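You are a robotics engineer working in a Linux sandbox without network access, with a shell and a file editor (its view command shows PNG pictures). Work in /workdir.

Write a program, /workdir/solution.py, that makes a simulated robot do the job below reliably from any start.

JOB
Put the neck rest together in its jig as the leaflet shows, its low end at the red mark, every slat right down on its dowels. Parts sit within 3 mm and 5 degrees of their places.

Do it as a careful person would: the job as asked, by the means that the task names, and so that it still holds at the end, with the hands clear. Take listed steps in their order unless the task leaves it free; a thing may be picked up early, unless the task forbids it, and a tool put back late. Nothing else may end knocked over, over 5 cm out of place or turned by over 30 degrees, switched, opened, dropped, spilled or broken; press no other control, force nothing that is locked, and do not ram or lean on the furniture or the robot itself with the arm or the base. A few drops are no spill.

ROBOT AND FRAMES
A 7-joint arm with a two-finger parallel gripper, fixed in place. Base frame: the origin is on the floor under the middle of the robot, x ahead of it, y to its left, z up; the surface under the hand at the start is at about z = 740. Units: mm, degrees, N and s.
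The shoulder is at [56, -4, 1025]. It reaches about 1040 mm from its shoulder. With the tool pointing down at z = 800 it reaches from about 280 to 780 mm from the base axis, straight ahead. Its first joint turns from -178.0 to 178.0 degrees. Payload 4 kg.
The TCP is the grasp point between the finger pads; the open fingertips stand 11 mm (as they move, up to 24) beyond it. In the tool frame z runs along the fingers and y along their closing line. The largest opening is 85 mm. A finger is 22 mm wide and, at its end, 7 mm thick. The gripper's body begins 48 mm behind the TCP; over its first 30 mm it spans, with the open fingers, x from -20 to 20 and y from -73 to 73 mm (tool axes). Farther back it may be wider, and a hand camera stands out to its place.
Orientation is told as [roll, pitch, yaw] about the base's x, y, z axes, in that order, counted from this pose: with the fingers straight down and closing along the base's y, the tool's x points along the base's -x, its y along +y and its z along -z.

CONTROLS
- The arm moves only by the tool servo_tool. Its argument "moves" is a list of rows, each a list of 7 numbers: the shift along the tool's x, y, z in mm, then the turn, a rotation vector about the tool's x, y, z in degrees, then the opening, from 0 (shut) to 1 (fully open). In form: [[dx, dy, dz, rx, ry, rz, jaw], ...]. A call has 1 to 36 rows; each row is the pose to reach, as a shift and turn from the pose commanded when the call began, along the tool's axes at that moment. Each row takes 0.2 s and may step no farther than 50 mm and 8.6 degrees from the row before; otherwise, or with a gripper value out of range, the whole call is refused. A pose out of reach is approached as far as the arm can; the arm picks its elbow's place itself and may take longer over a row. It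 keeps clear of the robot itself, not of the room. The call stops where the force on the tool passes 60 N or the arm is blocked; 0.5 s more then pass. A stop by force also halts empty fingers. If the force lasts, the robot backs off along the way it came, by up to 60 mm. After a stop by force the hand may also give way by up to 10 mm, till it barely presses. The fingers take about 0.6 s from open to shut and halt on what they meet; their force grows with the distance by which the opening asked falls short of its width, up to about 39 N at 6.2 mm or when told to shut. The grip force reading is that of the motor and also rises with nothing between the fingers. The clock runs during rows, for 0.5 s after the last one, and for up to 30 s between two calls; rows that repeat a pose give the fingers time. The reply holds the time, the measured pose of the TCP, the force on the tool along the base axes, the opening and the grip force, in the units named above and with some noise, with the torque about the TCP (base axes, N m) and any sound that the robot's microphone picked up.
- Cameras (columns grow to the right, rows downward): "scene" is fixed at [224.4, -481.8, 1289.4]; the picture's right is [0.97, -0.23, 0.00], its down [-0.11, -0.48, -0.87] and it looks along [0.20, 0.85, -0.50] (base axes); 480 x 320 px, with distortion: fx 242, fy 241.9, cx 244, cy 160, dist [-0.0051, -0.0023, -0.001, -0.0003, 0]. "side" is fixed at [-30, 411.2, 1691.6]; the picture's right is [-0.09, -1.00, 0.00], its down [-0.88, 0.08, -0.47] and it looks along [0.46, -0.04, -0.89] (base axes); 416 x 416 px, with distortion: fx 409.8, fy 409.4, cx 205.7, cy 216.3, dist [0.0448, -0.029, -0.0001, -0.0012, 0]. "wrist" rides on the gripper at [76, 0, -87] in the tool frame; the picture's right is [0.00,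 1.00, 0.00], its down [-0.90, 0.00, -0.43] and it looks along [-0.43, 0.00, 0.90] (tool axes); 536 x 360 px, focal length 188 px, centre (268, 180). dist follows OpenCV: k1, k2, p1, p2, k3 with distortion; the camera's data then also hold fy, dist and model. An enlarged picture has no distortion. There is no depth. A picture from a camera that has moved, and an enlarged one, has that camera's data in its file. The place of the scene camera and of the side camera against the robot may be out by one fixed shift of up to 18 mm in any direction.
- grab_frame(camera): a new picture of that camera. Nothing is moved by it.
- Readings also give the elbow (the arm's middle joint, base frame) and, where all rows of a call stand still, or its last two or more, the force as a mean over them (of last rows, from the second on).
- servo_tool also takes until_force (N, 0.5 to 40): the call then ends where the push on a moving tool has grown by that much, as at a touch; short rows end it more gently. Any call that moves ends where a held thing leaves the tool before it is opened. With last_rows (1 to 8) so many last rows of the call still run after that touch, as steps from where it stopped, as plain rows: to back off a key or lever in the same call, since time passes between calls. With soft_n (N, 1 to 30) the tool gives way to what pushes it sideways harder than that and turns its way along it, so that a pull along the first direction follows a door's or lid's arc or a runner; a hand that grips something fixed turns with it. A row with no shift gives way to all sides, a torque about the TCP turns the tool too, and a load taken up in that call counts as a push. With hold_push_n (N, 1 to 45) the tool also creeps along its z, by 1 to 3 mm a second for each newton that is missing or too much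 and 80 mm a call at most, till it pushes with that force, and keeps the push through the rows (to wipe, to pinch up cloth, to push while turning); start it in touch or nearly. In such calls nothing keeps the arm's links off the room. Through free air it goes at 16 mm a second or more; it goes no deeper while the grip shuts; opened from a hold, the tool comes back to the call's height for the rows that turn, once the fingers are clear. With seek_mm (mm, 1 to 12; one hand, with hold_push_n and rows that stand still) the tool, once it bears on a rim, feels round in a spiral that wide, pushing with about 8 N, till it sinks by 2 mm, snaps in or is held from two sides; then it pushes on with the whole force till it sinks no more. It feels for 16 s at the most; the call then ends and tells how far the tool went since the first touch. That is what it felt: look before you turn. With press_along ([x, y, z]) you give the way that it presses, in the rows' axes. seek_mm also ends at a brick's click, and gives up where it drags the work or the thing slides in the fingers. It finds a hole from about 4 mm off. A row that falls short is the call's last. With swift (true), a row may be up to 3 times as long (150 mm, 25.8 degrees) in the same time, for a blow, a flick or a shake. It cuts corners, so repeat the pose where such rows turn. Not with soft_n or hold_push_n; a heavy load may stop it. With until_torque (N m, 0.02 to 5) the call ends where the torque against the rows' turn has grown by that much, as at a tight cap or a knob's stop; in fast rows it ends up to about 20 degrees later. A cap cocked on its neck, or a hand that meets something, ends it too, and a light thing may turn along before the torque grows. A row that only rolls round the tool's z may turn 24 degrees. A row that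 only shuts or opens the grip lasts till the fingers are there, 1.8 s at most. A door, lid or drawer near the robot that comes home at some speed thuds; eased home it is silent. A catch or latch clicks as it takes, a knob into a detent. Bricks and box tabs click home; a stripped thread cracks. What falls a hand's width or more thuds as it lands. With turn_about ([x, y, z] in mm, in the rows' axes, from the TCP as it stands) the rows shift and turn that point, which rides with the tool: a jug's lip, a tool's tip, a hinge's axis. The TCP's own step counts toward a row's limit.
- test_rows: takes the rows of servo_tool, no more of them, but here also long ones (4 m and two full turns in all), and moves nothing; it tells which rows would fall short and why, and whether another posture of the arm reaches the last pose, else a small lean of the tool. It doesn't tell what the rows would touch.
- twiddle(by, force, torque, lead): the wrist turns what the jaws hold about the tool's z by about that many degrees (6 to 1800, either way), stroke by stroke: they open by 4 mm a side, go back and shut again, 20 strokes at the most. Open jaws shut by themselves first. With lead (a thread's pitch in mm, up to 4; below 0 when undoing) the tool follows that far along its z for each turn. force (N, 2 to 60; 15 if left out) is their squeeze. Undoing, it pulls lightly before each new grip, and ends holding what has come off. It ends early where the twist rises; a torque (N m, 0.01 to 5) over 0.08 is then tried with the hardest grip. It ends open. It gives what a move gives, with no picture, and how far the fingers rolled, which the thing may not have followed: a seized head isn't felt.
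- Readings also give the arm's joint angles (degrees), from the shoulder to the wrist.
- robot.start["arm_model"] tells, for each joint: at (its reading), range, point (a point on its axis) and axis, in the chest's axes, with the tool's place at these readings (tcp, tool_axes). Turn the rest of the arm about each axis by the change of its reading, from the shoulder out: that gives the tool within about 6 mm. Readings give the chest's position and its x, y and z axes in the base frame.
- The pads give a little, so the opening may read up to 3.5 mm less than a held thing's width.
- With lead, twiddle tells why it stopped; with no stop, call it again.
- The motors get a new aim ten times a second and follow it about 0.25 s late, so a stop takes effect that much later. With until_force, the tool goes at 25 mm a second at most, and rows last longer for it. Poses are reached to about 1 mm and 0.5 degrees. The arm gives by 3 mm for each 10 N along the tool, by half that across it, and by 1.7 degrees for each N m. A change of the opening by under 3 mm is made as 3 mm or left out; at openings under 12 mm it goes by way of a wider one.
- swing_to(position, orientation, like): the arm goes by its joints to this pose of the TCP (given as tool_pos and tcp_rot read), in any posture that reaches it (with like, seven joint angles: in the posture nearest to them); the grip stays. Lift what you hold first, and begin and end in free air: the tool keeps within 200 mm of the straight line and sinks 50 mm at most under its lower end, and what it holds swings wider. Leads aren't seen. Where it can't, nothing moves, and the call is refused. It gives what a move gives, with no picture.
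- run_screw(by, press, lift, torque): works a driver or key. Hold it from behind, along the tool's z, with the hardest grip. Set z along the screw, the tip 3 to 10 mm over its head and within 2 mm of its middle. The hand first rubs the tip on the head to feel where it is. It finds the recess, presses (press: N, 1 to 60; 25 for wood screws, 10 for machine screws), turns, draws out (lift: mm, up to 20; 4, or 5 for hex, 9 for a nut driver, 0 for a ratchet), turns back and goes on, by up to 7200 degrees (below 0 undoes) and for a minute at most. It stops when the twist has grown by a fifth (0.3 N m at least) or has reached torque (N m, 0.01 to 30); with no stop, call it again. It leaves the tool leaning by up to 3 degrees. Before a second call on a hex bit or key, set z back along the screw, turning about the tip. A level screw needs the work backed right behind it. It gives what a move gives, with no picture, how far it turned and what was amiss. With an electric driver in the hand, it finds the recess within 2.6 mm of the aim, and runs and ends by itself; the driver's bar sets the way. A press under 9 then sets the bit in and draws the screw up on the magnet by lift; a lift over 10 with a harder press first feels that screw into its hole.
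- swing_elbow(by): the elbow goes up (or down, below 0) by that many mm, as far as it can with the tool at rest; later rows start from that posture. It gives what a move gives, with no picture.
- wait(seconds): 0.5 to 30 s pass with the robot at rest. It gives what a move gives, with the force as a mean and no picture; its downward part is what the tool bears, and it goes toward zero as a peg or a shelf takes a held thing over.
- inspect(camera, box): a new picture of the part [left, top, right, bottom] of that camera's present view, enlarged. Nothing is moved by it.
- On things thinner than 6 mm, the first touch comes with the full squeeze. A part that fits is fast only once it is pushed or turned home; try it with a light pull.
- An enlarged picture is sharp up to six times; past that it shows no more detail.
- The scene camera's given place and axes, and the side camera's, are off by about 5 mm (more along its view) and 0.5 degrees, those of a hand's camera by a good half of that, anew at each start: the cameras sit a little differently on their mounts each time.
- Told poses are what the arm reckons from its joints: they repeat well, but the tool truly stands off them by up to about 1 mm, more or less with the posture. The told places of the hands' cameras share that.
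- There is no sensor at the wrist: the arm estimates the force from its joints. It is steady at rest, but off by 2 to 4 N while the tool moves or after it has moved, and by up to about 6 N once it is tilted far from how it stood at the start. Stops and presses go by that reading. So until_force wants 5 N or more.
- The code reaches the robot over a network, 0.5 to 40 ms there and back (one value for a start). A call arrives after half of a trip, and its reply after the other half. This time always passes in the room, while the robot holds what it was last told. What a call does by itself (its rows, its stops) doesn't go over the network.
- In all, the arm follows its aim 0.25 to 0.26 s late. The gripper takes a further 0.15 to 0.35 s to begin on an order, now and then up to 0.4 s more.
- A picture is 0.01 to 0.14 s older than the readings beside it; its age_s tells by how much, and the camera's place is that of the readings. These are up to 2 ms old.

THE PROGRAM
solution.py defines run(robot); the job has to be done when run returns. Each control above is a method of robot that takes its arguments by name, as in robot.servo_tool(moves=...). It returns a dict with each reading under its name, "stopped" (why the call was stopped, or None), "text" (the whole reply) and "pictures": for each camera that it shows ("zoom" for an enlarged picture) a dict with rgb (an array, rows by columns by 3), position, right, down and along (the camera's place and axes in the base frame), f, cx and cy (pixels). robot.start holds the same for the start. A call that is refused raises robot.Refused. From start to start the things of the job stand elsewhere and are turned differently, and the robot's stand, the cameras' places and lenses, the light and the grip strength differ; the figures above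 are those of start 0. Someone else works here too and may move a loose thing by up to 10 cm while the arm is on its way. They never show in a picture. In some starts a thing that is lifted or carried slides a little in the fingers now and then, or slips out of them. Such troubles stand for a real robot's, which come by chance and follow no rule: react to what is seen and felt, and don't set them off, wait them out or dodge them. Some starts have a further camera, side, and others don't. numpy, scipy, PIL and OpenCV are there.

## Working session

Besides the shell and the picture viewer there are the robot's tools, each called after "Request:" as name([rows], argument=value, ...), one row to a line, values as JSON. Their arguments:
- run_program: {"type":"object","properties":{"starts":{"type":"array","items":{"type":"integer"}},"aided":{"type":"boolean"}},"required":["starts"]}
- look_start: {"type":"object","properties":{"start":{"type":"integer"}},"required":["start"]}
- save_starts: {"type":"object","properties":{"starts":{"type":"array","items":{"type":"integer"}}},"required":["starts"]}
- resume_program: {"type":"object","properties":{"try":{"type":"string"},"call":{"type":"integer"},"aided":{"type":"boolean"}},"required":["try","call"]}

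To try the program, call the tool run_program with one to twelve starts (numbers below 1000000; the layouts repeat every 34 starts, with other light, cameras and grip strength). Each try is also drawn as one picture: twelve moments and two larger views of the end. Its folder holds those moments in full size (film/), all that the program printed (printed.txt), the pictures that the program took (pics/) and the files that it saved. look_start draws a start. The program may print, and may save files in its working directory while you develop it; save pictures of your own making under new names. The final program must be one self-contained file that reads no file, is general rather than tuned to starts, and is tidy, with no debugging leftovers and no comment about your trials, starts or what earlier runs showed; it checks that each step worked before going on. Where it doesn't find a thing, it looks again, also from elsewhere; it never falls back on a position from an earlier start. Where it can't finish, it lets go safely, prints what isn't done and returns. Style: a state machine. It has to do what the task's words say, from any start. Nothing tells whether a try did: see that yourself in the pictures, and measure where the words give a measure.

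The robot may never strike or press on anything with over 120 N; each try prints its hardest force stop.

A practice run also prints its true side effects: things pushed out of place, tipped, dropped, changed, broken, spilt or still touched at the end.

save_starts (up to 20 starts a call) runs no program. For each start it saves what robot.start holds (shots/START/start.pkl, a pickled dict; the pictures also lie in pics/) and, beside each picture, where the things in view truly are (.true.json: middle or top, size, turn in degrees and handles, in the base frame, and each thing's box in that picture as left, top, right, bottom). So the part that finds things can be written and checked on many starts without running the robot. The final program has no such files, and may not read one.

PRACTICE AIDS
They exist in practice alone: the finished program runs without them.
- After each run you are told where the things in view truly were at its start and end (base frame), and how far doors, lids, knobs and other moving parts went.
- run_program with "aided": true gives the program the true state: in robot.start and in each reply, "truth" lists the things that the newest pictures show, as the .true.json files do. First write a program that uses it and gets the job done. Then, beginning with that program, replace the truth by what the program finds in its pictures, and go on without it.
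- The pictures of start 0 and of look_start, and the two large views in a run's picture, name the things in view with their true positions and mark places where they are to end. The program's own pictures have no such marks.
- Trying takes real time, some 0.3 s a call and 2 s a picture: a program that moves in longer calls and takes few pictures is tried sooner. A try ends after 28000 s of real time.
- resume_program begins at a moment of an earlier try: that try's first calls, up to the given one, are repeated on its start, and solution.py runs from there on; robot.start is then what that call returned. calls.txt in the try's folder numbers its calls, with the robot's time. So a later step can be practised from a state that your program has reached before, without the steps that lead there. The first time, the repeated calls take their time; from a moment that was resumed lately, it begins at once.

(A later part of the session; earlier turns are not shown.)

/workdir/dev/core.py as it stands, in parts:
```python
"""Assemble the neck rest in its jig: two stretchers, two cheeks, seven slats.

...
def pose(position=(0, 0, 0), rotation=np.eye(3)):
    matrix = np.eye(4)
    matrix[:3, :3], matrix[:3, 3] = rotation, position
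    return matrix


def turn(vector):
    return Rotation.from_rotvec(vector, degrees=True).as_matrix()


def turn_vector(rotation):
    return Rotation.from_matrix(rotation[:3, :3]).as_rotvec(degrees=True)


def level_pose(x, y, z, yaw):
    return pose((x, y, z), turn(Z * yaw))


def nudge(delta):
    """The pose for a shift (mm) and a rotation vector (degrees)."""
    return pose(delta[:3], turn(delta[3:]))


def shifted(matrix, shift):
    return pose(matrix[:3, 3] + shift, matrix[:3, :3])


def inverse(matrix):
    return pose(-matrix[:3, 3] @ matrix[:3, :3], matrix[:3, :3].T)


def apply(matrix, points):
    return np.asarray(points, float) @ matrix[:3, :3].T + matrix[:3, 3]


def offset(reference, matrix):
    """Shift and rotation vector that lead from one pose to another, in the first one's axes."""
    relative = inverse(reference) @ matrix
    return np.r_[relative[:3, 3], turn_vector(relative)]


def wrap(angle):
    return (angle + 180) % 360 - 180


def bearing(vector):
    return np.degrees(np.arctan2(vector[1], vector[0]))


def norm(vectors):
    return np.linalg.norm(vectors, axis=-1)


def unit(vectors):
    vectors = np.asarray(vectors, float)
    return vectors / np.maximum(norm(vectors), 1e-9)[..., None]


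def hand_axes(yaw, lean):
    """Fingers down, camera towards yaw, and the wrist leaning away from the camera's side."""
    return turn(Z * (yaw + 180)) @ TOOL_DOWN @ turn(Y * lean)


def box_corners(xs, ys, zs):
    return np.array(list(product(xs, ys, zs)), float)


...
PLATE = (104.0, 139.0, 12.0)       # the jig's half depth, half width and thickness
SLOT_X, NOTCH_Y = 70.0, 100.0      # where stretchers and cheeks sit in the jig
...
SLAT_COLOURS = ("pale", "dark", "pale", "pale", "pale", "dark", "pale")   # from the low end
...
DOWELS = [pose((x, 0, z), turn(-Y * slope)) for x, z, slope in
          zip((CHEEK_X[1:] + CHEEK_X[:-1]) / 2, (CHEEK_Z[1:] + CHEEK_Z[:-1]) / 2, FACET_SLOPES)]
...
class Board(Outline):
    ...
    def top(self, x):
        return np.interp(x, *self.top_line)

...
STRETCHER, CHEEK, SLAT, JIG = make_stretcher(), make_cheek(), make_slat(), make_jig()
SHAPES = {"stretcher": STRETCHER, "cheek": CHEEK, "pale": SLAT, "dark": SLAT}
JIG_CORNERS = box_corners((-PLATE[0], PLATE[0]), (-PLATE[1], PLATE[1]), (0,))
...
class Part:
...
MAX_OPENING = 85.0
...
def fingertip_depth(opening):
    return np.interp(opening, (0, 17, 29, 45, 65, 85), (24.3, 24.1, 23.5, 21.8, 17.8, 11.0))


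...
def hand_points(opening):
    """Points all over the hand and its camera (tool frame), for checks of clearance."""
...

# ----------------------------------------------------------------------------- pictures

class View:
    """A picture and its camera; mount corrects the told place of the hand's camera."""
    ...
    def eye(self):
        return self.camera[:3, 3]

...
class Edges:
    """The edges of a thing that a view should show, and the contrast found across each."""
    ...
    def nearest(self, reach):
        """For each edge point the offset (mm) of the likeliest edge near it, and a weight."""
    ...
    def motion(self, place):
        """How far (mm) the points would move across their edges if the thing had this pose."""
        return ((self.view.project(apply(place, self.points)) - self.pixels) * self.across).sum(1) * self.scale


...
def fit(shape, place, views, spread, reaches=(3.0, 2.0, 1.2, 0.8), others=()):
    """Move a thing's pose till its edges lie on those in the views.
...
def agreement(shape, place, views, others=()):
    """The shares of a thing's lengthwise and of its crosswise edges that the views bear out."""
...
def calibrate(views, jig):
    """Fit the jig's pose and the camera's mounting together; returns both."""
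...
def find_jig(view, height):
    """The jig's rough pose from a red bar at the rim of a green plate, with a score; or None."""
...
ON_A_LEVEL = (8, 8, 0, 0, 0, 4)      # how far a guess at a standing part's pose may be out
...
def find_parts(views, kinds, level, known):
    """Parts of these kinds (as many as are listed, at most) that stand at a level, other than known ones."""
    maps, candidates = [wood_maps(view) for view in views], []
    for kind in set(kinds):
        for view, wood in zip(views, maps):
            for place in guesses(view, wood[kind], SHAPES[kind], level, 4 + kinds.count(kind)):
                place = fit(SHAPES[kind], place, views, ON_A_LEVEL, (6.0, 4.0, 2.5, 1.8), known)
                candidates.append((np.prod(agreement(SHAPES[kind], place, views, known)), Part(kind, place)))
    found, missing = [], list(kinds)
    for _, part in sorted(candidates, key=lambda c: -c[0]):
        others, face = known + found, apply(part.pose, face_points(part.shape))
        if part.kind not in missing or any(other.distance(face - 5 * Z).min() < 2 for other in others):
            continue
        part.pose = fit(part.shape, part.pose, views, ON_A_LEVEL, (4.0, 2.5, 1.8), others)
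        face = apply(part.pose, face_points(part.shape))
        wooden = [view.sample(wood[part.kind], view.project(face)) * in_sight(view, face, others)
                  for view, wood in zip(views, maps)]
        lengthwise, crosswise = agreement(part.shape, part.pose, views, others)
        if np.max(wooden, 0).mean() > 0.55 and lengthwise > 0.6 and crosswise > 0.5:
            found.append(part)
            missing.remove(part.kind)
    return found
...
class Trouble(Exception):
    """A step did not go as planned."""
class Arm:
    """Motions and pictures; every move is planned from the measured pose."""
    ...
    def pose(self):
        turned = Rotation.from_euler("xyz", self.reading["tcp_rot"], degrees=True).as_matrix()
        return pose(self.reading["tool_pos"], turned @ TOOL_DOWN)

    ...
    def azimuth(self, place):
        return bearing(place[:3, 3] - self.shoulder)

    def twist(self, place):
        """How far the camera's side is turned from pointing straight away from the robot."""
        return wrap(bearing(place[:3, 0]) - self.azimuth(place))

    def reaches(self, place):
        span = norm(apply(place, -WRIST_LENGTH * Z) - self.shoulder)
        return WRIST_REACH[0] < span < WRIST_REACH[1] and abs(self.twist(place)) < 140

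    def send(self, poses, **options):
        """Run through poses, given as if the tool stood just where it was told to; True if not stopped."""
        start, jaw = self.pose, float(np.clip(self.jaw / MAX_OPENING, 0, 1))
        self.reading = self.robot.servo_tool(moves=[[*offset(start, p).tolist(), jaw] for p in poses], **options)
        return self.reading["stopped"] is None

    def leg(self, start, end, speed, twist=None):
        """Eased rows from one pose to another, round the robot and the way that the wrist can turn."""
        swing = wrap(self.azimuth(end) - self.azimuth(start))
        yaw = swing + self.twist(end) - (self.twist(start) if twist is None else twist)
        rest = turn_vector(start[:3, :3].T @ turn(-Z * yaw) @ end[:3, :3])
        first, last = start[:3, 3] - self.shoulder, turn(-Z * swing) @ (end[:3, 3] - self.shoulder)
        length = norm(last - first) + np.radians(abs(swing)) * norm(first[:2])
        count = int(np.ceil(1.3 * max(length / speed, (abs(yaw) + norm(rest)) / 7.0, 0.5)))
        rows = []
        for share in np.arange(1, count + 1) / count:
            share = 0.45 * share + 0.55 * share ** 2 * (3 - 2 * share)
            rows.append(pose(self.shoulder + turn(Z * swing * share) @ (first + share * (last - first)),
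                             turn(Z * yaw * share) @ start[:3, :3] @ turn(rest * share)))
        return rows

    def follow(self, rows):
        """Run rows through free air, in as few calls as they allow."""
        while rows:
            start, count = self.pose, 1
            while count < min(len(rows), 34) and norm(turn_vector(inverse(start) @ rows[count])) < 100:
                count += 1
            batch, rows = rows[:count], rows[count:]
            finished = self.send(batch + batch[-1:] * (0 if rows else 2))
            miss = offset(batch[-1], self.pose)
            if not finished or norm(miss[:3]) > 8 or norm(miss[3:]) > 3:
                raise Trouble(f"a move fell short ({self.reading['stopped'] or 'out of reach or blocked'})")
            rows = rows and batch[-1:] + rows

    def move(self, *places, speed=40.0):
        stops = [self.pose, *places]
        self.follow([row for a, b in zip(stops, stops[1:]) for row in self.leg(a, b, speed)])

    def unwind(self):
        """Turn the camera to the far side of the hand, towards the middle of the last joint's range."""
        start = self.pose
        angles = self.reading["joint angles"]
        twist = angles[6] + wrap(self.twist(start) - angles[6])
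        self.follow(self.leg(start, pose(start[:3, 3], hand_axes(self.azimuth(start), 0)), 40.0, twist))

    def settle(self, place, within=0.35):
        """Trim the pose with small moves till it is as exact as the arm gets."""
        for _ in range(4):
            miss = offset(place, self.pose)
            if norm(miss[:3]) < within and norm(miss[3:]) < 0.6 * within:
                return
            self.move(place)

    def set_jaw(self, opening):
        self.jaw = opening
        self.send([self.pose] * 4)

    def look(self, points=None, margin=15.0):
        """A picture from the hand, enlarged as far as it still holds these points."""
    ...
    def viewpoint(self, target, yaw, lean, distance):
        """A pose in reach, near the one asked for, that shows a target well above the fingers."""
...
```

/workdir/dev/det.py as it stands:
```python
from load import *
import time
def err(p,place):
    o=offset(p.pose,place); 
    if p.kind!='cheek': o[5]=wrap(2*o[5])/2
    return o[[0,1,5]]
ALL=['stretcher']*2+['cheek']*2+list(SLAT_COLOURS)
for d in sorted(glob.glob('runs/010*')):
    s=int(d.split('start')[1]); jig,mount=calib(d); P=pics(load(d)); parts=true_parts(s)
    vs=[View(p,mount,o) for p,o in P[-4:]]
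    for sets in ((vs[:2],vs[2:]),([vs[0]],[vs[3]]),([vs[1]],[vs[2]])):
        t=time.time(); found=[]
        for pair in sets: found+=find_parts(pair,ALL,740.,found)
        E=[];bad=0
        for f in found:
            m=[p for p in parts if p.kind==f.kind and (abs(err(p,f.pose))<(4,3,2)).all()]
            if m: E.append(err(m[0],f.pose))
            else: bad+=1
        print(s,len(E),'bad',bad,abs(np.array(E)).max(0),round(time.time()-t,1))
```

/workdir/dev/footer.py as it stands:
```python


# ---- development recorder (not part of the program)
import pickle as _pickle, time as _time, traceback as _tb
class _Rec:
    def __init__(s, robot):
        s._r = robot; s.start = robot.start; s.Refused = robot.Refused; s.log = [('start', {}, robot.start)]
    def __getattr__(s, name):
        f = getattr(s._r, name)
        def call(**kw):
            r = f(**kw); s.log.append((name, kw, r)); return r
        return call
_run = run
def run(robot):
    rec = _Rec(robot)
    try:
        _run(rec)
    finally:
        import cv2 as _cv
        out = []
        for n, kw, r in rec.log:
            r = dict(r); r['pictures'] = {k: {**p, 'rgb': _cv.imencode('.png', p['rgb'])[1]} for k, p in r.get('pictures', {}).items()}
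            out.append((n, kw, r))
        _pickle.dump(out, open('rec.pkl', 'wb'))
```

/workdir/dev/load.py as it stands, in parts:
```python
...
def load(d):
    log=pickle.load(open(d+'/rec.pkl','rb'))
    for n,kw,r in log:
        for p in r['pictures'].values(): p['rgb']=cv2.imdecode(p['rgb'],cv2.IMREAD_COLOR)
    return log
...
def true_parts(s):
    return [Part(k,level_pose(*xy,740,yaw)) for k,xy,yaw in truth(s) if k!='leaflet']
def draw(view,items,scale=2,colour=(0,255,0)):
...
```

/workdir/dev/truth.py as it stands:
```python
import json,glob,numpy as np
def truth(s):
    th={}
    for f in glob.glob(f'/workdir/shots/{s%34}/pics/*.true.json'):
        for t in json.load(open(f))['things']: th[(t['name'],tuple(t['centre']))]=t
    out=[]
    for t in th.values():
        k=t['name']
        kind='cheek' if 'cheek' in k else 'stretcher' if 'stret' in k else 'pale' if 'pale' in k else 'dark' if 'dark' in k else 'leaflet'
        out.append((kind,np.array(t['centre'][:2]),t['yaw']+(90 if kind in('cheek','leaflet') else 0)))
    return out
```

```bash
cd /workdir && python3 - <<'E'
s=open('src/d_find.py').read()
s=s.replace("lengthwise > 0.6 and crosswise > 0.5:","lengthwise * crosswise > 0.32:")
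s+='''

def refit(shape, place, views, spread, slides, others=()):
    """Fit a part that may have slid along its length; returns its pose and how well the views bear it out."""
    fits = [fit(shape, place @ pose(X * slide), views, spread, (4.0, 2.5, 1.5, 1.0), others) for slide in slides]
    return max(((f, np.prod(agreement(shape, f, views, others))) for f in fits), key=lambda c: c[1])
'''
open('src/d_find.py','w').write(s)

s=open('src/e_arm.py').read()
old=s[s.index("    def leg("):s.index("    def follow(")]
new='''    def leg(self, start, end, speed, twist=None):
        """Eased rows from one pose straight to another, turning the way that the wrist can."""
        swing = wrap(self.azimuth(end) - self.azimuth(start))
        yaw = swing + self.twist(end) - (self.twist(start) if twist is None else twist)
        rest = turn_vector(start[:3, :3].T @ turn(-Z * yaw) @ end[:3, :3])
        shift = end[:3, 3] - start[:3, 3]
        count = int(np.ceil(1.3 * max(norm(shift) / speed, (abs(yaw) + norm(rest)) / 7.0, 0.5)))
        shares = np.arange(1, count + 1) / count
        return [pose(start[:3, 3] + share * shift, turn(Z * yaw * share) @ start[:3, :3] @ turn(rest * share))
                for share in 0.45 * shares + 0.55 * shares ** 2 * (3 - 2 * shares)]

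    def path(self, places, speed=40.0):
        return [row for start, end in zip(places, places[1:]) for row in self.leg(start, end, speed)]

'''
s=s.replace(old,new)
old=s[s.index("    def move("):s.index("    def unwind(")]
new='''    def move(self, *places, speed=40.0):
        self.follow(self.path([self.pose, *places], speed))

    def feel(self, place, force, step=3.0):
        """Go straight to a pose in short rows; True if a touch of that force ended it."""
        start = self.pose
        miss = offset(start, place)
        count = int(np.clip(np.ceil(norm(miss[:3]) / step), 1, 34))
        rows = [start @ nudge(miss * (k + 1) / count) for k in range(count)]
        return not self.send(rows + rows[-1:], until_force=force)

'''
s=s.replace(old,new)
open('src/e_arm.py','w').write(s)
E
cat > src/f_job.py <<'E'
# ----------------------------------------------------------------------------- the job

STEPS = ([("stretcher", level_pose(x, 0, 0, 90)) for x in (SLOT_X, -SLOT_X)]
         + [("cheek", level_pose(0, y, 0, 0)) for y in (-NOTCH_Y, NOTCH_Y)]
         + [(colour, dowel @ level_pose(0, 0, 0, 90)) for colour, dowel in zip(SLAT_COLOURS, DOWELS)])
SEARCH = [[(40, 430), (40, 270)], [(40, -270), (40, -430)], [(140, 500), (140, 350)], [(140, -350), (140, -500)],
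          [(-40, 560), (-40, 200)], [(-40, -200), (-40, -560)]]      # pairs of spots to look at, in the jig's frame
GRIP_DEPTHS = {STRETCHER: (20.0, 16.0), CHEEK: (34.0, 28.0, 22.0), SLAT: (13.0,)}
HALF_TURN = level_pose(0, 0, 0, 180)
LEAN = 18.0
IN_HAND = (6, 0.3, 3, 0.3, 4, 0.4)


@dataclass
class Grasp:
    hand: np.ndarray      # the tool's pose in the part's frame
    opening: float
    cost: float
    direct: bool          # whether the part can go straight into the jig, held like this


def body_points(shape):
    xs = np.linspace(-shape.half_length, shape.half_length, 29)
    return np.array([(x, side * shape.thickness / 2, z) for x in xs for side in (-1, 1) for z in (0, shape.top(x))])


class Assembly:
    """The state machine: each state is a method that returns the next one."""

    def __init__(self, robot):
        self.arm = Arm(robot)
        self.jig = None
        self.loose, self.placed = [], []
        self.part = self.grasp = self.grip = None

    # -- what is known

    @property
    def bench(self):
        return self.jig[2, 3] - PLATE[2]

    @property
    def facing(self):
        return bearing(self.jig[:3, 0])

    @property
    def others(self):
        return [part for part in self.loose + self.placed if part is not self.part]

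    @property
    def held(self):
        return self.arm.pose @ self.grip

    def clearance(self, points):
        """The least distance from these points to the jig and to the parts that aren't being handled."""
        beyond = abs(apply(inverse(self.jig), points)) - (PLATE[0], PLATE[1], 0)
        beyond[..., 2] = points[..., 2] - self.jig[2, 3] - 10 * (beyond[..., :2].max(-1) < 0)
        gaps = [beyond.max(-1).min()]
        return min(gaps + [other.distance(points).min() for other in self.others])

    def seat(self):
        """Where the next part belongs, going by the parts that carry it."""
        kind, place = STEPS[len(self.placed)]
        if SHAPES[kind] is SLAT:
            right, left = (cheek.pose @ DOWELS[len(self.placed) - 4] for cheek in self.placed[2:4])
            along = unit(left[:3, 3] - right[:3, 3])
            across = unit(np.cross(left[:3, 2] + right[:3, 2], along))
            return pose((left[:3, 3] + right[:3, 3]) / 2, np.column_stack([along, across, np.cross(along, across)]))
        if kind == "cheek":
            far, near = (max((apply(s.pose, X * x) for x in (-NOTCH_Y, NOTCH_Y)),
                             key=lambda p: place[1, 3] * apply(inverse(self.jig), p)[1]) for s in self.placed[:2])
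            return level_pose(*((far + near) / 2)[:2], self.jig[2, 3], bearing(far - near))
        return self.jig @ place

    def facing_seat(self, grip):
        """The seat, turned end for end if the part allows it and that suits the arm better."""
        seat = self.seat()
        options = [seat] if self.part.shape is CHEEK else [seat, seat @ HALF_TURN]
        return min(options, key=lambda s: abs(self.arm.twist(s @ inverse(grip))) + 999 * (not self.arm.reaches(s @ inverse(grip))))

    def plan_grasp(self, part):
        """The best way to take a part that the arm's reach and the neighbours allow; or None."""
        self.part, shape, best = part, part.shape, None
        for yaw, lean, shift, depth in product((0, 180), (LEAN, 10, 25, 32, 40, 48), (0, -12, 12, -35, 35, -60, 60, -85, 85),
                                               GRIP_DEPTHS[shape]):
            cost = (abs(lean - LEAN) / 5 + abs(shift) / 8 + (GRIP_DEPTHS[shape][0] - depth) / 6)
            direct = lean < 35 and abs(shift) < 20 and (yaw == 0 or shape is not CHEEK)
            cost += 15 * (not direct)
            if best and cost > best.cost:
                continue
            x, axes = shape.grip_x + shift, hand_axes(yaw, lean)
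            tip = shape.top(x) - depth + (0 if shape is CHEEK else 11 * np.sin(np.radians(lean)))
            hand = pose((x, 0, max(tip, 8 if shape is CHEEK else 0)) - axes[:, 2] * fingertip_depth(shape.thickness), axes)
            tool = part.pose @ hand
            if not (self.arm.reaches(tool) and self.arm.reaches(shifted(tool, 50 * Z))):
                continue
            for margin in (5.0, 4.0, 3.0, 2.0):
                opening = shape.thickness + 2 * margin
                points = apply(tool, hand_points(opening))
                room = min(self.clearance(points + rise * Z) for rise in (0, 20))
                if room > margin - 0.5:
                    break
            cost += 5 - margin + 4 * max(1.5 - room, 0) + abs(self.arm.twist(tool)) / 60
            if room > -3 and (best is None or cost < best.cost):
                best = Grasp(hand, opening, cost, direct)
        return best

    # -- motions

    def travel(self, goal):
        """Go to a pose by the lowest way that is clear: up, along the row of parts, and down."""
        start, points = self.arm.pose, hand_points(self.arm.opening)
        if self.grip is not None:
            points = np.vstack([points, apply(self.grip, body_points(self.part.shape))])
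        for lift in range(0, 260, 10):
            height = max(min(start[2, 3], goal[2, 3]) + lift, 0)
            stops = [shifted(p, Z * max(height - p[2, 3], 0)) for p in (start, goal)]
            ahead = apply(inverse(self.jig), start[:3, 3])[0]
            if self.grip is not None and ahead > 30 and norm(goal[:2, 3] - start[:2, 3]) > 100:
                stops.insert(1, shifted(stops[0], -self.jig[:3, 0] * ahead))
            swept = np.array([apply(row, points) for row in [stops[0]] + self.arm.path(stops, 25.0)])
            if self.clearance(swept) > 12 and swept[..., 2].min() > self.bench + 15:
                break
        stops = [start, *stops, goal]
        self.arm.follow(self.arm.path([b for a, b in zip([None] + stops, stops) if a is None or abs(a - b).max() > 0.02],
                                      40.0 if self.grip is None else 30.0))

    def view_from(self, target, yaw, lean, distance, points):
        self.travel(self.arm.viewpoint(target, yaw, lean, distance))
        return self.arm.look(points)

    # -- states

    def locate_jig(self):
        arm = self.arm
        arm.unwind()
        level = 752.0
        found = [find_jig(View(picture, opening=MAX_OPENING if name == "wrist" else None), level)
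                 for name, picture in arm.robot.start["pictures"].items()]
        jig = max(filter(None, found), key=lambda f: f[1])[0]
        arm.move(arm.viewpoint(jig[:3, 3], bearing(jig[:3, 0]), 15, 330))
        views = [arm.look()]
        jig = find_jig(views[0], level)[0]
        for yaw, lean, distance in ((0, 35, 270), (-85, 20, 300), (-70, -5, 290), (0, -10, 290), (70, -5, 290),
                                    (85, 20, 300), (0, 10, 230)):
            arm.move(arm.viewpoint(jig[:3, 3], bearing(jig[:3, 0]) + yaw, lean, distance))
            views.append(arm.look(apply(jig, JIG_CORNERS)))
        self.jig, arm.mount = calibrate(views, jig)
        debug("jig", self.jig[:3, 3], self.facing, offset(np.eye(4), arm.mount), agreement(JIG, self.jig, views))
        return self.survey

    def survey(self):
        self.part, self.loose = None, []
        wanted = [kind for kind, _ in STEPS[len(self.placed):]]
        for spots in SEARCH:
            views = [self.view_from(apply(self.jig, (x, y, 0)), self.facing, 15, 500,
                                    apply(self.jig, box_corners((x - 220, x + 230), (y - 240, y + 240), (0, 20))))
                     for x, y in spots]
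            for part in find_parts(views, wanted, self.bench, self.others):
                self.loose.append(part)
                wanted.remove(part.kind)
            if not wanted:
                break
        debug("survey", [(p.kind, apply(inverse(self.jig), p.pose[:3, 3]).round().tolist()) for p in self.loose], wanted)
        return self.choose

    def choose(self):
        if len(self.placed) == len(STEPS):
            return None
        kind = STEPS[len(self.placed)][0]
        plans = [(part, self.plan_grasp(part)) for part in self.loose if part.kind == kind]
        plans = [plan for plan in plans if plan[1]]
        if not plans:
            raise Trouble(f"no {kind} part can be taken")
        self.part, self.grasp = min(plans, key=lambda plan: plan[1].cost)
        debug("== step", len(self.placed), kind, self.part.pose[:3, 3], self.grasp.hand[:3, 3], self.grasp.opening, self.grasp.cost, self.grasp.direct)
        return self.approach

    def approach(self):
        arm, part, grasp = self.arm, self.part, self.grasp
        arm.jaw = grasp.opening
        tool = part.pose @ grasp.hand
        above = shifted(tool, 130 * Z)
        while not arm.reaches(above):
            above = shifted(above, -10 * unit((above[:3, 3] - arm.shoulder) * (1, 1, 0)))
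        self.part = None
        self.travel(above)
        self.part = part
        for rise, slides in ((GRIP_DEPTHS[part.shape][0] + (25 if part.shape is CHEEK else 10), (0, -8, 8, -16, 16)), (None, (0,))):
            view = arm.look(part.corners)
            old = part.pose
            part.pose, quality = refit(part.shape, part.pose, [view], ON_A_LEVEL, slides, self.others)
            debug("approach", offset(old, part.pose), quality)
            if quality < 0.35:
                raise Trouble("the part is no longer where it was seen")
            if rise:
                arm.move(shifted(part.pose @ grasp.hand, rise * Z))
        return self.take

    def take(self):
        arm, part = self.arm, self.part
        tool = part.pose @ self.grasp.hand
        arm.settle(shifted(tool, Z * (arm.pose[2, 3] - tool[2, 3])))
        if arm.feel(tool, 9, 4.0):
            debug("touch", offset(tool, arm.pose), arm.reading["text"])
            raise Trouble("a finger came down on something")
        debug("down", offset(tool, arm.pose), arm.opening)
        arm.set_jaw(0)
        debug("shut", arm.opening, arm.reading["grasp_force"], arm.force, offset(tool, arm.pose))
        if abs(arm.opening + 1.5 - part.shape.thickness) > 3.5:
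            raise Trouble("the fingers did not shut on the part")
        view = arm.look(part.corners)
        old = part.pose
        part.pose, quality = refit(part.shape, part.pose, [view], (3, 3, 0, 0, 0, 2), (0,), self.others)
        self.grip = inverse(view.tool) @ part.pose
        self.loose.remove(part)
        self.reference = fit(part.shape, part.pose, [view], IN_HAND, (1.5, 1.0, 0.8))
        debug("taken", offset(old, part.pose), quality, "vs plan", offset(inverse(self.grasp.hand), self.grip), "free", offset(part.pose, self.reference))
        self.reference = inverse(self.reference) @ part.pose
        return self.carry

    def check_grip(self):
        view = self.arm.look(apply(self.held, self.part.shape.corners))
        place, quality = refit(self.part.shape, view.tool @ self.grip @ inverse(self.reference), [view], IN_HAND, (0,))
        grip = inverse(view.tool) @ place @ self.reference
        debug("in hand", offset(self.grip, grip), quality, self.arm.opening)
        self.grip = grip
        for other in self.placed[:2] if self.part.shape is CHEEK else self.placed[2:4]:
            seen = fit(other.shape, other.pose, [view], (2, 2, 0, 0, 0, 0.3), (2, 1.2, 0.8), [Part(self.part.kind, place)] + [p for p in self.placed if p is not other])
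            debug("   carrier", offset(other.pose, seen), agreement(other.shape, seen, [view], [Part(self.part.kind, place)] + [p for p in self.placed if p is not other]))
        return view

    def carry(self):
        seat = self.facing_seat(self.grip)
        self.target = seat
        rise = {STRETCHER: 26, CHEEK: 42, SLAT: 32}[self.part.shape]
        self.travel(seat @ pose(Z * rise) @ inverse(self.grip))
        self.check_grip()
        return self.insert

    def insert(self):
        arm, shape, seat = self.arm, self.part.shape, self.target
        entry, stop = {STRETCHER: (13, -2), CHEEK: (31, -2), SLAT: (18, 7.5)}[shape]
        arm.settle(seat @ pose(Z * entry) @ inverse(self.grip), 0.25)
        debug("entry", offset(seat, self.held))
        touched = arm.feel(seat @ pose(Z * stop) @ inverse(self.grip), 10, 2.5)
        debug("insert", touched, offset(seat, self.held), arm.force, arm.reading["text"][:150].replace("\n", " | "))
        if offset(seat, self.held)[2] > max(stop, 0) + 1.5:
            self.check_grip()
            touched = arm.feel(seat @ pose(Z * stop) @ inverse(self.grip), 22, 2.5)
            debug("insert2", touched, offset(seat, self.held), arm.force)
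        if offset(seat, self.held)[2] > max(stop, 0) + 1.5:
            raise Trouble("it does not go in")
        return self.release

    def release(self):
        arm, part, seat = self.arm, self.part, self.target
        arm.set_jaw(part.shape.thickness + (3 if part.shape is SLAT else 8))
        self.grip = None
        debug("released", arm.opening, arm.force)
        arm.move(shifted(arm.pose, seat[:3, 2] * (22 if part.shape is SLAT else 60)), speed=15)
        part.pose = seat
        if part.shape is SLAT:
            view = arm.look(part.corners)
            debug("before press", offset(seat, fit(SLAT, seat @ pose(3 * Z), [view], (2, 2, 6, 2, 3, 1), (5, 3, 2, 1.2), self.others)))
            arm.set_jaw(0)
            tips = box_corners((-11, 11), (0,), (fingertip_depth(0),))
            gap = apply(inverse(seat) @ arm.pose, tips)[:, 2].min() - 15
            touched = arm.feel(shifted(arm.pose, -seat[:3, 2] * (gap + 8)), 15, 2.5)
            debug("pressed", touched, apply(inverse(seat) @ arm.pose, tips)[:, 2].min() - 15, arm.force)
            arm.move(shifted(arm.pose, seat[:3, 2] * 30), speed=20)
        return self.verify

    def verify(self):
        arm, part = self.arm, self.part
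        arm.jaw = 40
        self.placed.append(part)
        self.part = None
        view = self.view_from(apply(part.pose, Z * part.shape.top(0)), bearing(arm.pose[:3, 0]), 15, 300, part.corners)
        self.part = part
        free = fit(part.shape, part.pose, [view], (3, 3, 3, 1, 2, 2), (4, 2.5, 1.5, 1.0), self.others)
        place, quality = refit(part.shape, part.pose, [view], (3, 3, 0, 0, 0, 2), (0,), self.others)
        debug("verify", offset(part.pose, place), quality, "free", offset(part.pose, free))
        part.pose = place
        return self.choose

    def run(self):
        state = self.locate_jig
        while state:
            try:
                state = state()
            except Trouble as trouble:
                print("Trouble:", trouble, self.arm.reading["text"])
                self.arm.look()
                return


def run(robot):
    Assembly(robot).run()
E
cat > dev/debug.py <<'E'

def debug(*a):
    np.set_printoptions(precision=2, suppress=True, linewidth=200, legacy='1.25')
    print(f'[{len(_REC[0].log) if _REC else 0}]', *[round(float(x), 2) if isinstance(x, (float, np.floating)) else np.array(x) if isinstance(x, tuple) else x for x in a])
_REC = []
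E
sed -i 's/    rec = _Rec(robot)/    rec = _Rec(robot); _REC.append(rec)/' dev/footer.py
cat > mk.sh <<'E'
#!/bin/bash
cd /workdir
python3 - "$@" <<'P'
import glob,sys
t='\n\n\n'.join(open(f).read().strip('\n') for f in sorted(glob.glob('src/[a-z]_*.py')))+'\n'
open('dev/core.py','w').write(t+open('dev/debug.py').read())
open('solution.py','w').write(t+open('dev/debug.py').read()+''.join(open(f).read() for f in sys.argv[1:])+open('dev/footer.py').read())
P
E
./mk.sh; python3 dev/det.py | head -30
```

```text
34 11 bad 0 [1.42 1.06 0.32] 3.7
34 11 bad 0 [1.66 1.14 0.32] 1.4
34 11 bad 0 [1.47 1.37 0.41] 1.5
35 11 bad 0 [1.22 1.02 0.56] 4.1
35 11 bad 0 [1.09 1.   0.62] 1.5
35 11 bad 0 [1.24 1.22 0.57] 1.4
40 11 bad 0 [1.6  1.74 0.63] 3.9
40 11 bad 0 [1.49 1.78 0.55] 1.4
40 11 bad 0 [1.61 2.86 1.51] 1.4
43 10 bad 1 [1.59 0.77 0.91] 3.8
43 10 bad 1 [2.7  0.96 0.93] 1.4
43 10 bad 1 [1.27 1.66 0.94] 1.3
45 11 bad 0 [1.4  0.72 0.6 ] 4.1
45 11 bad 0 [1.18 0.82 0.62] 1.4
45 11 bad 0 [1.62 0.58 0.65] 1.5
47 11 bad 0 [1.3  1.34 0.34] 4.1
47 11 bad 0 [1.32 1.34 0.34] 1.4
47 11 bad 0 [1.3  1.67 0.39] 1.6
48 10 bad 0 [1.35 1.6  0.63] 4.0
48 11 bad 0 [2.77 1.86 0.66] 1.4
48 10 bad 0 [1.19 1.28 0.6 ] 1.2
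64 11 bad 0 [1.87 1.5  0.77] 4.6
64 11 bad 0 [2.04 1.62 0.74] 1.6
64 10 bad 1 [2.06 1.31 0.97] 1.6
```

Request:
run_program(starts=[5])

```text
start 5: the program ran to its end; ended at 80 s after 47 calls; force stops 0; side effects: wj stretcher1 is still touched; picture: runs/011_start5/film.png
truly, at the start (base frame, mm): notched stretcher middle [430.0, 16.0, 754.0], turned 0.0 degrees; notched stretcher middle [435.0, 69.0, 754.0], turned -1.0 degrees; dowelled cheek middle [425.0, 240.0, 793.0], turned -88.0 degrees; dowelled cheek middle [461.0, 314.0, 793.0], turned -84.0 degrees; pale drilled slat middle [429.0, -333.0, 747.0], turned -4.0 degrees; dark drilled slat middle [437.0, -515.0, 747.0], turned 178.0 degrees; pale drilled slat middle [499.0, -406.0, 747.0], turned 2.0 degrees; pale drilled slat middle [470.0, -458.0, 747.0], turned 0.0 degrees; pale drilled slat middle [457.0, 128.0, 747.0], turned -2.0 degrees; dark drilled slat middle [470.0, 191.0, 747.0], turned 0.0 degrees; pale drilled slat middle [433.0, -628.0, 747.0], turned 20.0 degrees; leaflet middle [812.0, -44.0, 873.0], turned -88.0 degrees
truly, at the end (base frame, mm): notched stretcher middle [430.0, 16.0, 754.0], turned 0.0 degrees; notched stretcher middle [545.0, -161.0, 771.0], turned -90.0 degrees; dowelled cheek middle [425.0, 240.0, 793.0], turned -88.0 degrees; dowelled cheek middle [461.0, 314.0, 793.0], turned -84.0 degrees; pale drilled slat middle [429.0, -333.0, 747.0], turned -4.0 degrees; dark drilled slat middle [437.0, -515.0, 747.0], turned 178.0 degrees; pale drilled slat middle [499.0, -406.0, 747.0], turned 2.0 degrees; pale drilled slat middle [470.0, -458.0, 747.0], turned 0.0 degrees; pale drilled slat middle [457.0, 128.0, 747.0], turned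 -2.0 degrees; dark drilled slat middle [470.0, 191.0, 747.0], turned 0.0 degrees; pale drilled slat middle [433.0, -628.0, 747.0], turned 20.0 degrees; leaflet middle [812.0, -44.0, 873.0], turned -88.0 degrees
[19] jig [ 474.46 -149.29  752.76] -0.07 [-2.07  1.6   7.58  0.25  0.04  0.07] [0.96 0.85]
[27] survey [('dark', [-6.0, 341.0, -12.0]), ('pale', [-20.0, 278.0, -12.0]), ('stretcher', [-46.0, 166.0, -12.0]), ('stretcher', [-40.0, 219.0, -12.0]), ('cheek', [-15.0, 464.0, -12.0]), ('cheek', [-51.0, 390.0, -12.0]), ('dark', [-37.0, -365.0, -12.0]), ('pale', [-5.0, -308.0, -12.0]), ('pale', [-45.0, -183.0, -12.0]), ('pale', [25.0, -256.0, -12.0]), ('pale', [-42.0, -478.0, -12.0])] []
[27] == step 0 stretcher [434.51  70.   740.76] [ 7.45 -0.   38.33] 26.0 0.87 True
[29] approach [ 6.95  0.29 -0.   -0.   -0.    0.1 ] 0.58
[31] approach [ 1.01 -0.3  -0.   -0.    0.   -0.05] 0.44
[36] down [-0.51 -0.11  0.25 -0.25  0.1   0.15] 26.0
[37] shut 16.1 26.3 [ 1.55  2.25 -1.27] [-0.51 -0.01  0.25  0.02 -0.4   0.24]
[38] taken [ 1.75 -1.13 -0.    0.   -0.   -0.47] 0.3 vs plan [ 1.09 -0.88  0.14  0.09  0.39 -0.31] free [-2.92  0.08 -1.21 -0.04 -2.5  -0.17]
[40] in hand [ 0.69  0.31  1.72 -0.15 -0.4   0.17] 0.51 16.1
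[44] entry [ 0.03  0.29 13.26 -0.16 -0.01  0.26]
[45] insert True [-0.25 -0.79  6.22 -0.16  0.59  0.06] [2.4 0.6 0.6] time: 78.4 | tool_pos: [544.6, -143.6, 795.4] | tcp_rot: [-0.1, 18.6, 90.1] | contact_force: [2.4, 0.6, 0.6] | moment: [0.1, 0.27, 0.01] | gripper_width: 16.1 | g
[46] in hand [-0.48  0.06  0.28 -0.03  1.38 -0.  ] 0.6 16.1
[47] insert2 False [-0.06 -0.87  5.9  -0.09 -0.03  0.12] [-2.   3.1 13.2]
Trouble: it does not go in time: 79.9
tool_pos: [544.8, -144.2, 795.0]
tcp_rot: [0.0, 16.6, 90.2]
contact_force: [-2.0, 3.1, 13.2]
moment: [-0.34, 0.11, 0.06]
gripper_width: 16.1
grasp_force: 25.1
joint angles: [8.0, 44.3, 23.3, 97.8, 0.5, 37.7, -81.5]
elbow: [354.1, 35.0, 1323.9]
joints allow a turn about the tool's z of: [150.0, -310.0]
chest position: [-0.4, 0.0, 1024.8]
chest axes: [[1.0, 0.0, 0.0003], [0.0, 1.0, -0.0001], [-0.0003, 0.0001, 1.0]]
```

```bash
cd /workdir && cat > dev/show.py <<'E'
from load import *
d=sys.argv[1]; log=load(d); out=[]
t=open(d+'/printed.txt').read()
m=re.search(r'jig \[(.*?)\] (\S+) \[(.*?)\]',t); mount=nudge(np.array(list(map(float,m[3].split()))))
s=int(d.split('start')[1]); parts=true_parts(s)
for i in map(int,sys.argv[2:]):
    n,kw,r=log[i-1]; op=[l[2]['gripper_width'] for l in log[:i] if 'gripper_width' in l[2]][-1]
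    v=View(list(r['pictures'].values())[0],mount,op)
    img=draw(v,[(p.shape,p.pose) for p in parts if p.kind=='stretcher'],1.5)
    m=cv2.resize(v.open,img.shape[1::-1])==0; img[m]=img[m]//2+np.uint8([60,0,0]); out.append(img)
out+=[out[0]*0]*(len(out)%2)
cv2.imwrite('view/a.png',np.vstack([np.hstack(out[i:i+2]) for i in range(0,len(out),2)]))
E
python3 dev/show.py runs/011_start5 29 31 38 40
```

```text
(no output)
```

View /workdir/view/a.png

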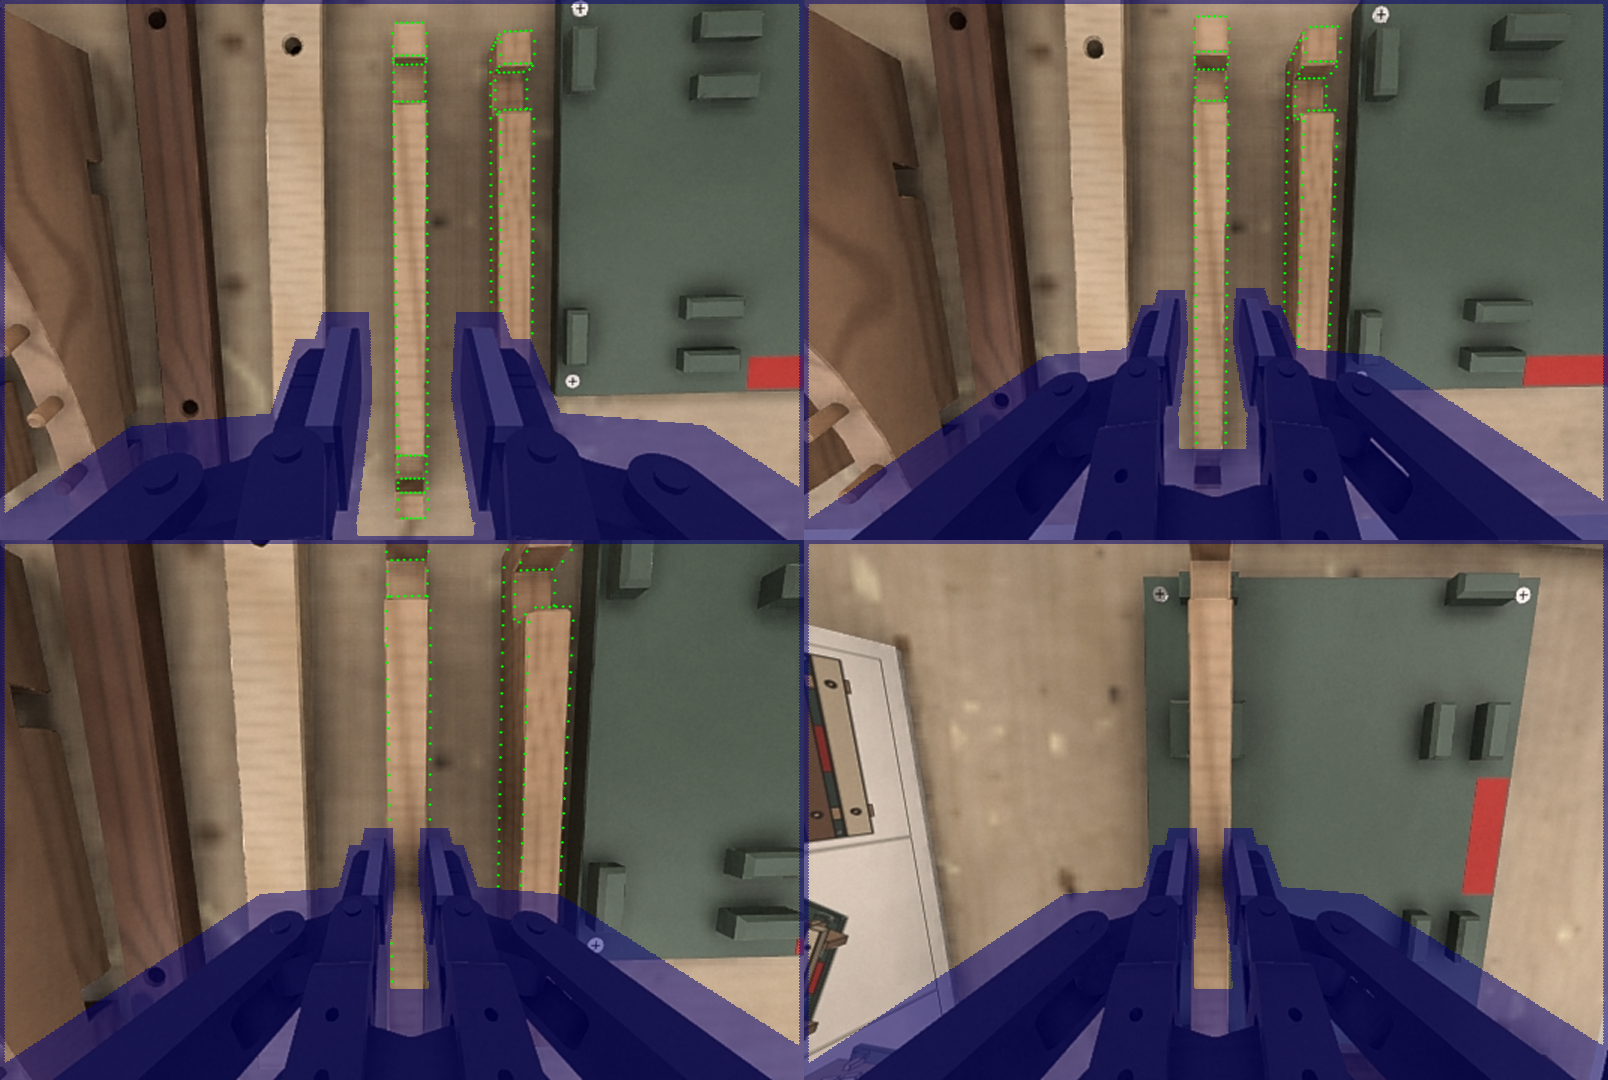

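```bash
cd /workdir && cat > dev/t1.py <<'E'
from load import *
d='runs/011_start5'; log=load(d)
t=open(d+'/printed.txt').read()
m=re.search(r'jig \[(.*?)\] (\S+) \[(.*?)\]',t); mount=nudge(np.array(list(map(float,m[3].split()))))
parts=true_parts(5); p=[p for p in parts if p.kind=='stretcher' and p.pose[1,3]>50][0]
for i in (29,31,38):
    n,kw,r=log[i-1]; op=[l[2]['gripper_width'] for l in log[:i] if 'gripper_width' in l[2]][-1]
    v=View(list(r['pictures'].values())[0],mount,op)
    for sl in (0,-8,8,-16,16):
        f=fit(STRETCHER,p.pose@pose(X*sl),[v],ON_A_LEVEL,(4,2.5,1.5,1))
        print(i,sl,offset(p.pose,f),np.array(agreement(STRETCHER,f,[v])))
    e=Edges(v,STRETCHER,p.pose,3); g,w=e.nearest(1.5); c=abs(e.motion(p.pose@pose(X)))>0.4
    print(np.c_[e.points[c],g[c],w[c]][::3])
E
python3 dev/t1.py
```

```text
29 0 [-0.25  0.7  -0.    0.   -0.   -0.29] [0.91 0.65]
29 -8 [-7.94  0.74 -0.    0.   -0.   -0.31] [0.88 0.61]
29 8 [ 8.16  0.67 -0.    0.   -0.   -0.35] [0.92 0.46]
29 -16 [-15.3    0.86  -0.     0.    -0.    -0.4 ] [0.94 0.66]
29 16 [14.75  0.62 -0.    0.   -0.   -0.31] [0.91 0.54]
[[ 125.     -6.15   28.      0.29    0.56]
 [ 125.      1.23   28.      0.19    0.71]
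 [ 110.5    -6.15   28.      1.11    0.89]
 [ 110.5     1.23   28.      1.01    0.89]
 [ 110.5    -6.15   14.      0.58    0.55]
 [ 110.5     1.23   14.      0.56    0.79]
 [  89.5    -6.15   28.      0.42    0.83]
 [  89.5     1.23   28.      1.6     0.77]
 [ -89.5    -6.15   28.     -0.06    0.7 ]
 [ -89.5     1.23   28.     -0.07    0.72]
 [-110.5    -6.15   14.     -0.45    0.72]
 [-110.5     1.23   14.      0.07    0.87]
 [-110.5    -6.15   28.     -0.39    0.7 ]
 [-110.5     1.23   28.     -0.54    0.88]
 [-125.     -6.15   28.      0.42    0.34]
 [-125.      1.23   28.      0.73    0.77]]
31 0 [-0.63  0.93 -0.   -0.   -0.   -0.5 ] [0.91 0.53]
31 -8 [-8.02  1.02 -0.    0.    0.   -0.37] [0.93 0.48]
31 8 [ 6.59  0.89 -0.    0.    0.   -0.4 ] [0.91 0.55]
31 -16 [-16.02   1.04  -0.    -0.     0.    -0.52] [0.85 0.42]
31 16 [14.38  0.88 -0.   -0.   -0.   -0.39] [0.89 0.46]
[[125.    -6.15  28.     0.04   0.28]
 [125.     1.23  28.     0.19   0.55]
 [110.5   -6.15  28.     1.72   0.85]
 [110.5    1.23  28.     1.56   0.87]
 [110.5   -6.15  14.     0.79   0.74]
 [110.5    1.23  14.     0.61   0.85]
 [ 89.5   -6.15  28.     0.75   0.83]
 [ 89.5    1.23  28.     1.77   0.69]]
38 0 [-0.39  1.98 -0.   -0.   -0.   -0.83] [0.88 0.67]
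38 -8 [-9.7   2.15 -0.    0.    0.   -0.83] [0.7  0.44]
38 8 [11.3   1.81 -0.    0.    0.   -0.81] [0.77 0.75]
38 -16 [-14.63   2.04  -0.    -0.    -0.    -1.08] [0.77 0.74]
38 16 [12.69  1.83 -0.   -0.    0.   -0.8 ] [0.68 0.12]
[[110.5   -6.15  14.     0.56   0.75]
 [110.5    1.23  14.     0.34   0.87]
 [ 89.5   -6.15  28.     1.29   0.84]
 [ 89.5    1.23  28.     1.34   0.72]]
```

```bash
cd /workdir && cp solution.py dev/sol_v1.py && cat > dev/notch_main.py <<'E'

def run(robot):
    job=Assembly(robot); job.locate_jig(); job.survey(); arm=job.arm
    st=min([p for p in job.loose if p.kind=='stretcher'],key=lambda p:p.pose[1,3])
    ch=max([p for p in job.loose if p.kind=='cheek'],key=lambda p:p.pose[1,3])
    sl=min([p for p in job.loose if p.kind=='pale'],key=lambda p:p.pose[1,3])
    import pickle; pickle.dump([(p.kind,p.pose) for p in (st,ch,sl)],open('parts.pkl','wb'))
    for p,pt,yaws in ((st,(100,0,20),(90,0)),(ch,(70,0,10),(-90,)),(ch,(-70,0,10),(-90,)),(sl,(100,0,15),(0,))):
        if p is not ch and p.pose[0,0]<0: p.pose=p.pose@HALF_TURN
        for yaw in yaws:
            t=apply(p.pose,pt)
            job.travel(arm.viewpoint(t,yaw,55 if yaw else 15,230))
            arm.look(t+box_corners((-10,10),(-10,10),(-10,10)),5)
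E
./mk.sh dev/notch_main.py
```

```text
(no output)
```

Request:
run_program(starts=[5])

```text
start 5: the program crashed; ended at 68 s after 32 calls; force stops 0; side effects: none; picture: runs/012_start5/film.png
truly, at the start (base frame, mm): notched stretcher middle [430.0, 16.0, 754.0], turned 0.0 degrees; notched stretcher middle [435.0, 69.0, 754.0], turned -1.0 degrees; dowelled cheek middle [425.0, 240.0, 793.0], turned -88.0 degrees; dowelled cheek middle [461.0, 314.0, 793.0], turned -84.0 degrees; pale drilled slat middle [429.0, -333.0, 747.0], turned -4.0 degrees; dark drilled slat middle [437.0, -515.0, 747.0], turned 178.0 degrees; pale drilled slat middle [499.0, -406.0, 747.0], turned 2.0 degrees; pale drilled slat middle [470.0, -458.0, 747.0], turned 0.0 degrees; pale drilled slat middle [457.0, 128.0, 747.0], turned -2.0 degrees; dark drilled slat middle [470.0, 191.0, 747.0], turned 0.0 degrees; pale drilled slat middle [433.0, -628.0, 747.0], turned 20.0 degrees; leaflet middle [812.0, -44.0, 873.0], turned -88.0 degrees
truly, at the end (base frame, mm): notched stretcher middle [430.0, 16.0, 754.0], turned 0.0 degrees; notched stretcher middle [435.0, 69.0, 754.0], turned -1.0 degrees; dowelled cheek middle [425.0, 240.0, 793.0], turned -88.0 degrees; dowelled cheek middle [461.0, 314.0, 793.0], turned -84.0 degrees; pale drilled slat middle [429.0, -333.0, 747.0], turned -4.0 degrees; dark drilled slat middle [437.0, -515.0, 747.0], turned 178.0 degrees; pale drilled slat middle [499.0, -406.0, 747.0], turned 2.0 degrees; pale drilled slat middle [470.0, -458.0, 747.0], turned 0.0 degrees; pale drilled slat middle [457.0, 128.0, 747.0], turned -2.0 degrees; dark drilled slat middle [470.0, 191.0, 747.0], turned 0.0 degrees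; pale drilled slat middle [433.0, -628.0, 747.0], turned 20.0 degrees; cheek dowel pack middle [855.0, 430.0, 760.0], turned -81.0 degrees; cheek dowel pack middle [930.0, 445.0, 760.0], turned -94.0 degrees
[19] jig [ 474.5  -149.26  752.64] -0.06 [-2.13  1.45  7.71  0.23  0.05  0.05] [0.96 0.85]
[27] survey [('stretcher', [-40.0, 219.0, -12.0]), ('stretcher', [-46.0, 167.0, -12.0]), ('dark', [-6.0, 341.0, -12.0]), ('pale', [-19.0, 278.0, -12.0]), ('cheek', [-51.0, 390.0, -12.0]), ('cheek', [-15.0, 464.0, -12.0]), ('dark', [-37.0, -365.0, -12.0]), ('pale', [24.0, -256.0, -12.0]), ('pale', [-42.0, -478.0, -12.0]), ('pale', [-45.0, -183.0, -12.0]), ('pale', [-4.0, -308.0, -12.0])] []
Traceback (most recent call last):
  File "solution.py", line 1045, in run
    _run(rec)
    ~~~~^^^^^
  File "solution.py", line 1027, in run
    job.travel(arm.viewpoint(t,yaw,55 if yaw else 15,230))
               ~~~~~~~~~~~~~^^^^^^^^^^^^^^^^^^^^^^^^^^^^^
  File "solution.py", line 709, in viewpoint
    raise Trouble("no viewpoint is in reach")
<run_path>.Trouble: no viewpoint is in reach
```

```bash
cd /workdir && cat > dev/notch_main.py <<'E'

def run(robot):
    job=Assembly(robot); job.locate_jig(); job.survey(); arm=job.arm
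    st=min([p for p in job.loose if p.kind=='stretcher'],key=lambda p:p.pose[1,3])
    ch=max([p for p in job.loose if p.kind=='cheek'],key=lambda p:p.pose[1,3])
    sl=min([p for p in job.loose if p.kind=='pale'],key=lambda p:p.pose[1,3])
    for p in (st,sl):
        if p.pose[0,0]<0: p.pose=p.pose@HALF_TURN
    import pickle; pickle.dump([(p.kind,p.pose) for p in (st,ch,sl)],open('parts.pkl','wb'))
    for p,pt,yaw,lean,dist in ((st,(100,0,20),90,50,190),(st,(100,0,20),0,15,190),(ch,(70,0,10),-60,55,220),(ch,(70,0,10),-90,45,220),(sl,(100,0,15),0,15,190)):
        t=apply(p.pose,pt)
        try:
            job.travel(arm.viewpoint(t,yaw,lean,dist))
            arm.look(t+box_corners((-10,10),(-10,10),(-10,10)),5)
        except Trouble as e: print(e)
E
./mk.sh dev/notch_main.py
```

```text
(no output)
```

Request:
run_program(starts=[34])

```text
start 34: the program ran to its end; ended at 68 s after 32 calls; force stops 0; side effects: none; picture: runs/013_start34/film.png
truly, at the start (base frame, mm): notched stretcher middle [443.0, 486.0, 754.0], turned -137.0 degrees; notched stretcher middle [354.0, 466.0, 754.0], turned 45.0 degrees; dowelled cheek middle [291.0, 624.0, 793.0], turned -45.0 degrees; dowelled cheek middle [170.0, 617.0, 793.0], turned -49.0 degrees; pale drilled slat middle [661.0, 178.0, 747.0], turned 49.0 degrees; dark drilled slat middle [766.0, 35.0, 747.0], turned 44.0 degrees; pale drilled slat middle [719.0, 152.0, 747.0], turned 44.0 degrees; pale drilled slat middle [712.0, 61.0, 747.0], turned 46.0 degrees; pale drilled slat middle [344.0, 535.0, 747.0], turned -133.0 degrees; dark drilled slat middle [268.0, 538.0, 747.0], turned 45.0 degrees; pale drilled slat middle [877.0, 36.0, 747.0], turned 34.0 degrees
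truly, at the end (base frame, mm): notched stretcher middle [443.0, 486.0, 754.0], turned -137.0 degrees; notched stretcher middle [354.0, 466.0, 754.0], turned 45.0 degrees; dowelled cheek middle [291.0, 624.0, 793.0], turned -45.0 degrees; dowelled cheek middle [170.0, 617.0, 793.0], turned -49.0 degrees; pale drilled slat middle [661.0, 178.0, 747.0], turned 49.0 degrees; dark drilled slat middle [766.0, 35.0, 747.0], turned 44.0 degrees; pale drilled slat middle [719.0, 152.0, 747.0], turned 44.0 degrees; pale drilled slat middle [712.0, 61.0, 747.0], turned 46.0 degrees; pale drilled slat middle [344.0, 535.0, 747.0], turned -133.0 degrees; dark drilled slat middle [268.0, 538.0, 747.0], turned 45.0 degrees; pale drilled slat middle [877.0, 36.0, 747.0], turned 34.0 degrees
[19] jig [512.24 300.02 752.52] 44.99 [-0.2   1.85  0.04 -0.2   0.03  0.01] [0.89 0.91]
[27] survey [('dark', [-5.0, 340.0, -12.0]), ('stretcher', [82.0, 180.0, -12.0]), ('cheek', [72.0, 386.0, -12.0]), ('stretcher', [4.0, 229.0, -12.0]), ('pale', [46.0, 285.0, -12.0]), ('cheek', [-18.0, 465.0, -12.0]), ('pale', [41.0, -251.0, -12.0]), ('dark', [-9.0, -366.0, -12.0]), ('pale', [-28.0, -310.0, -12.0]), ('pale', [18.0, -192.0, -12.0]), ('pale', [70.0, -445.0, -12.0])] []
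no viewpoint is in reach
no viewpoint is in reach
```

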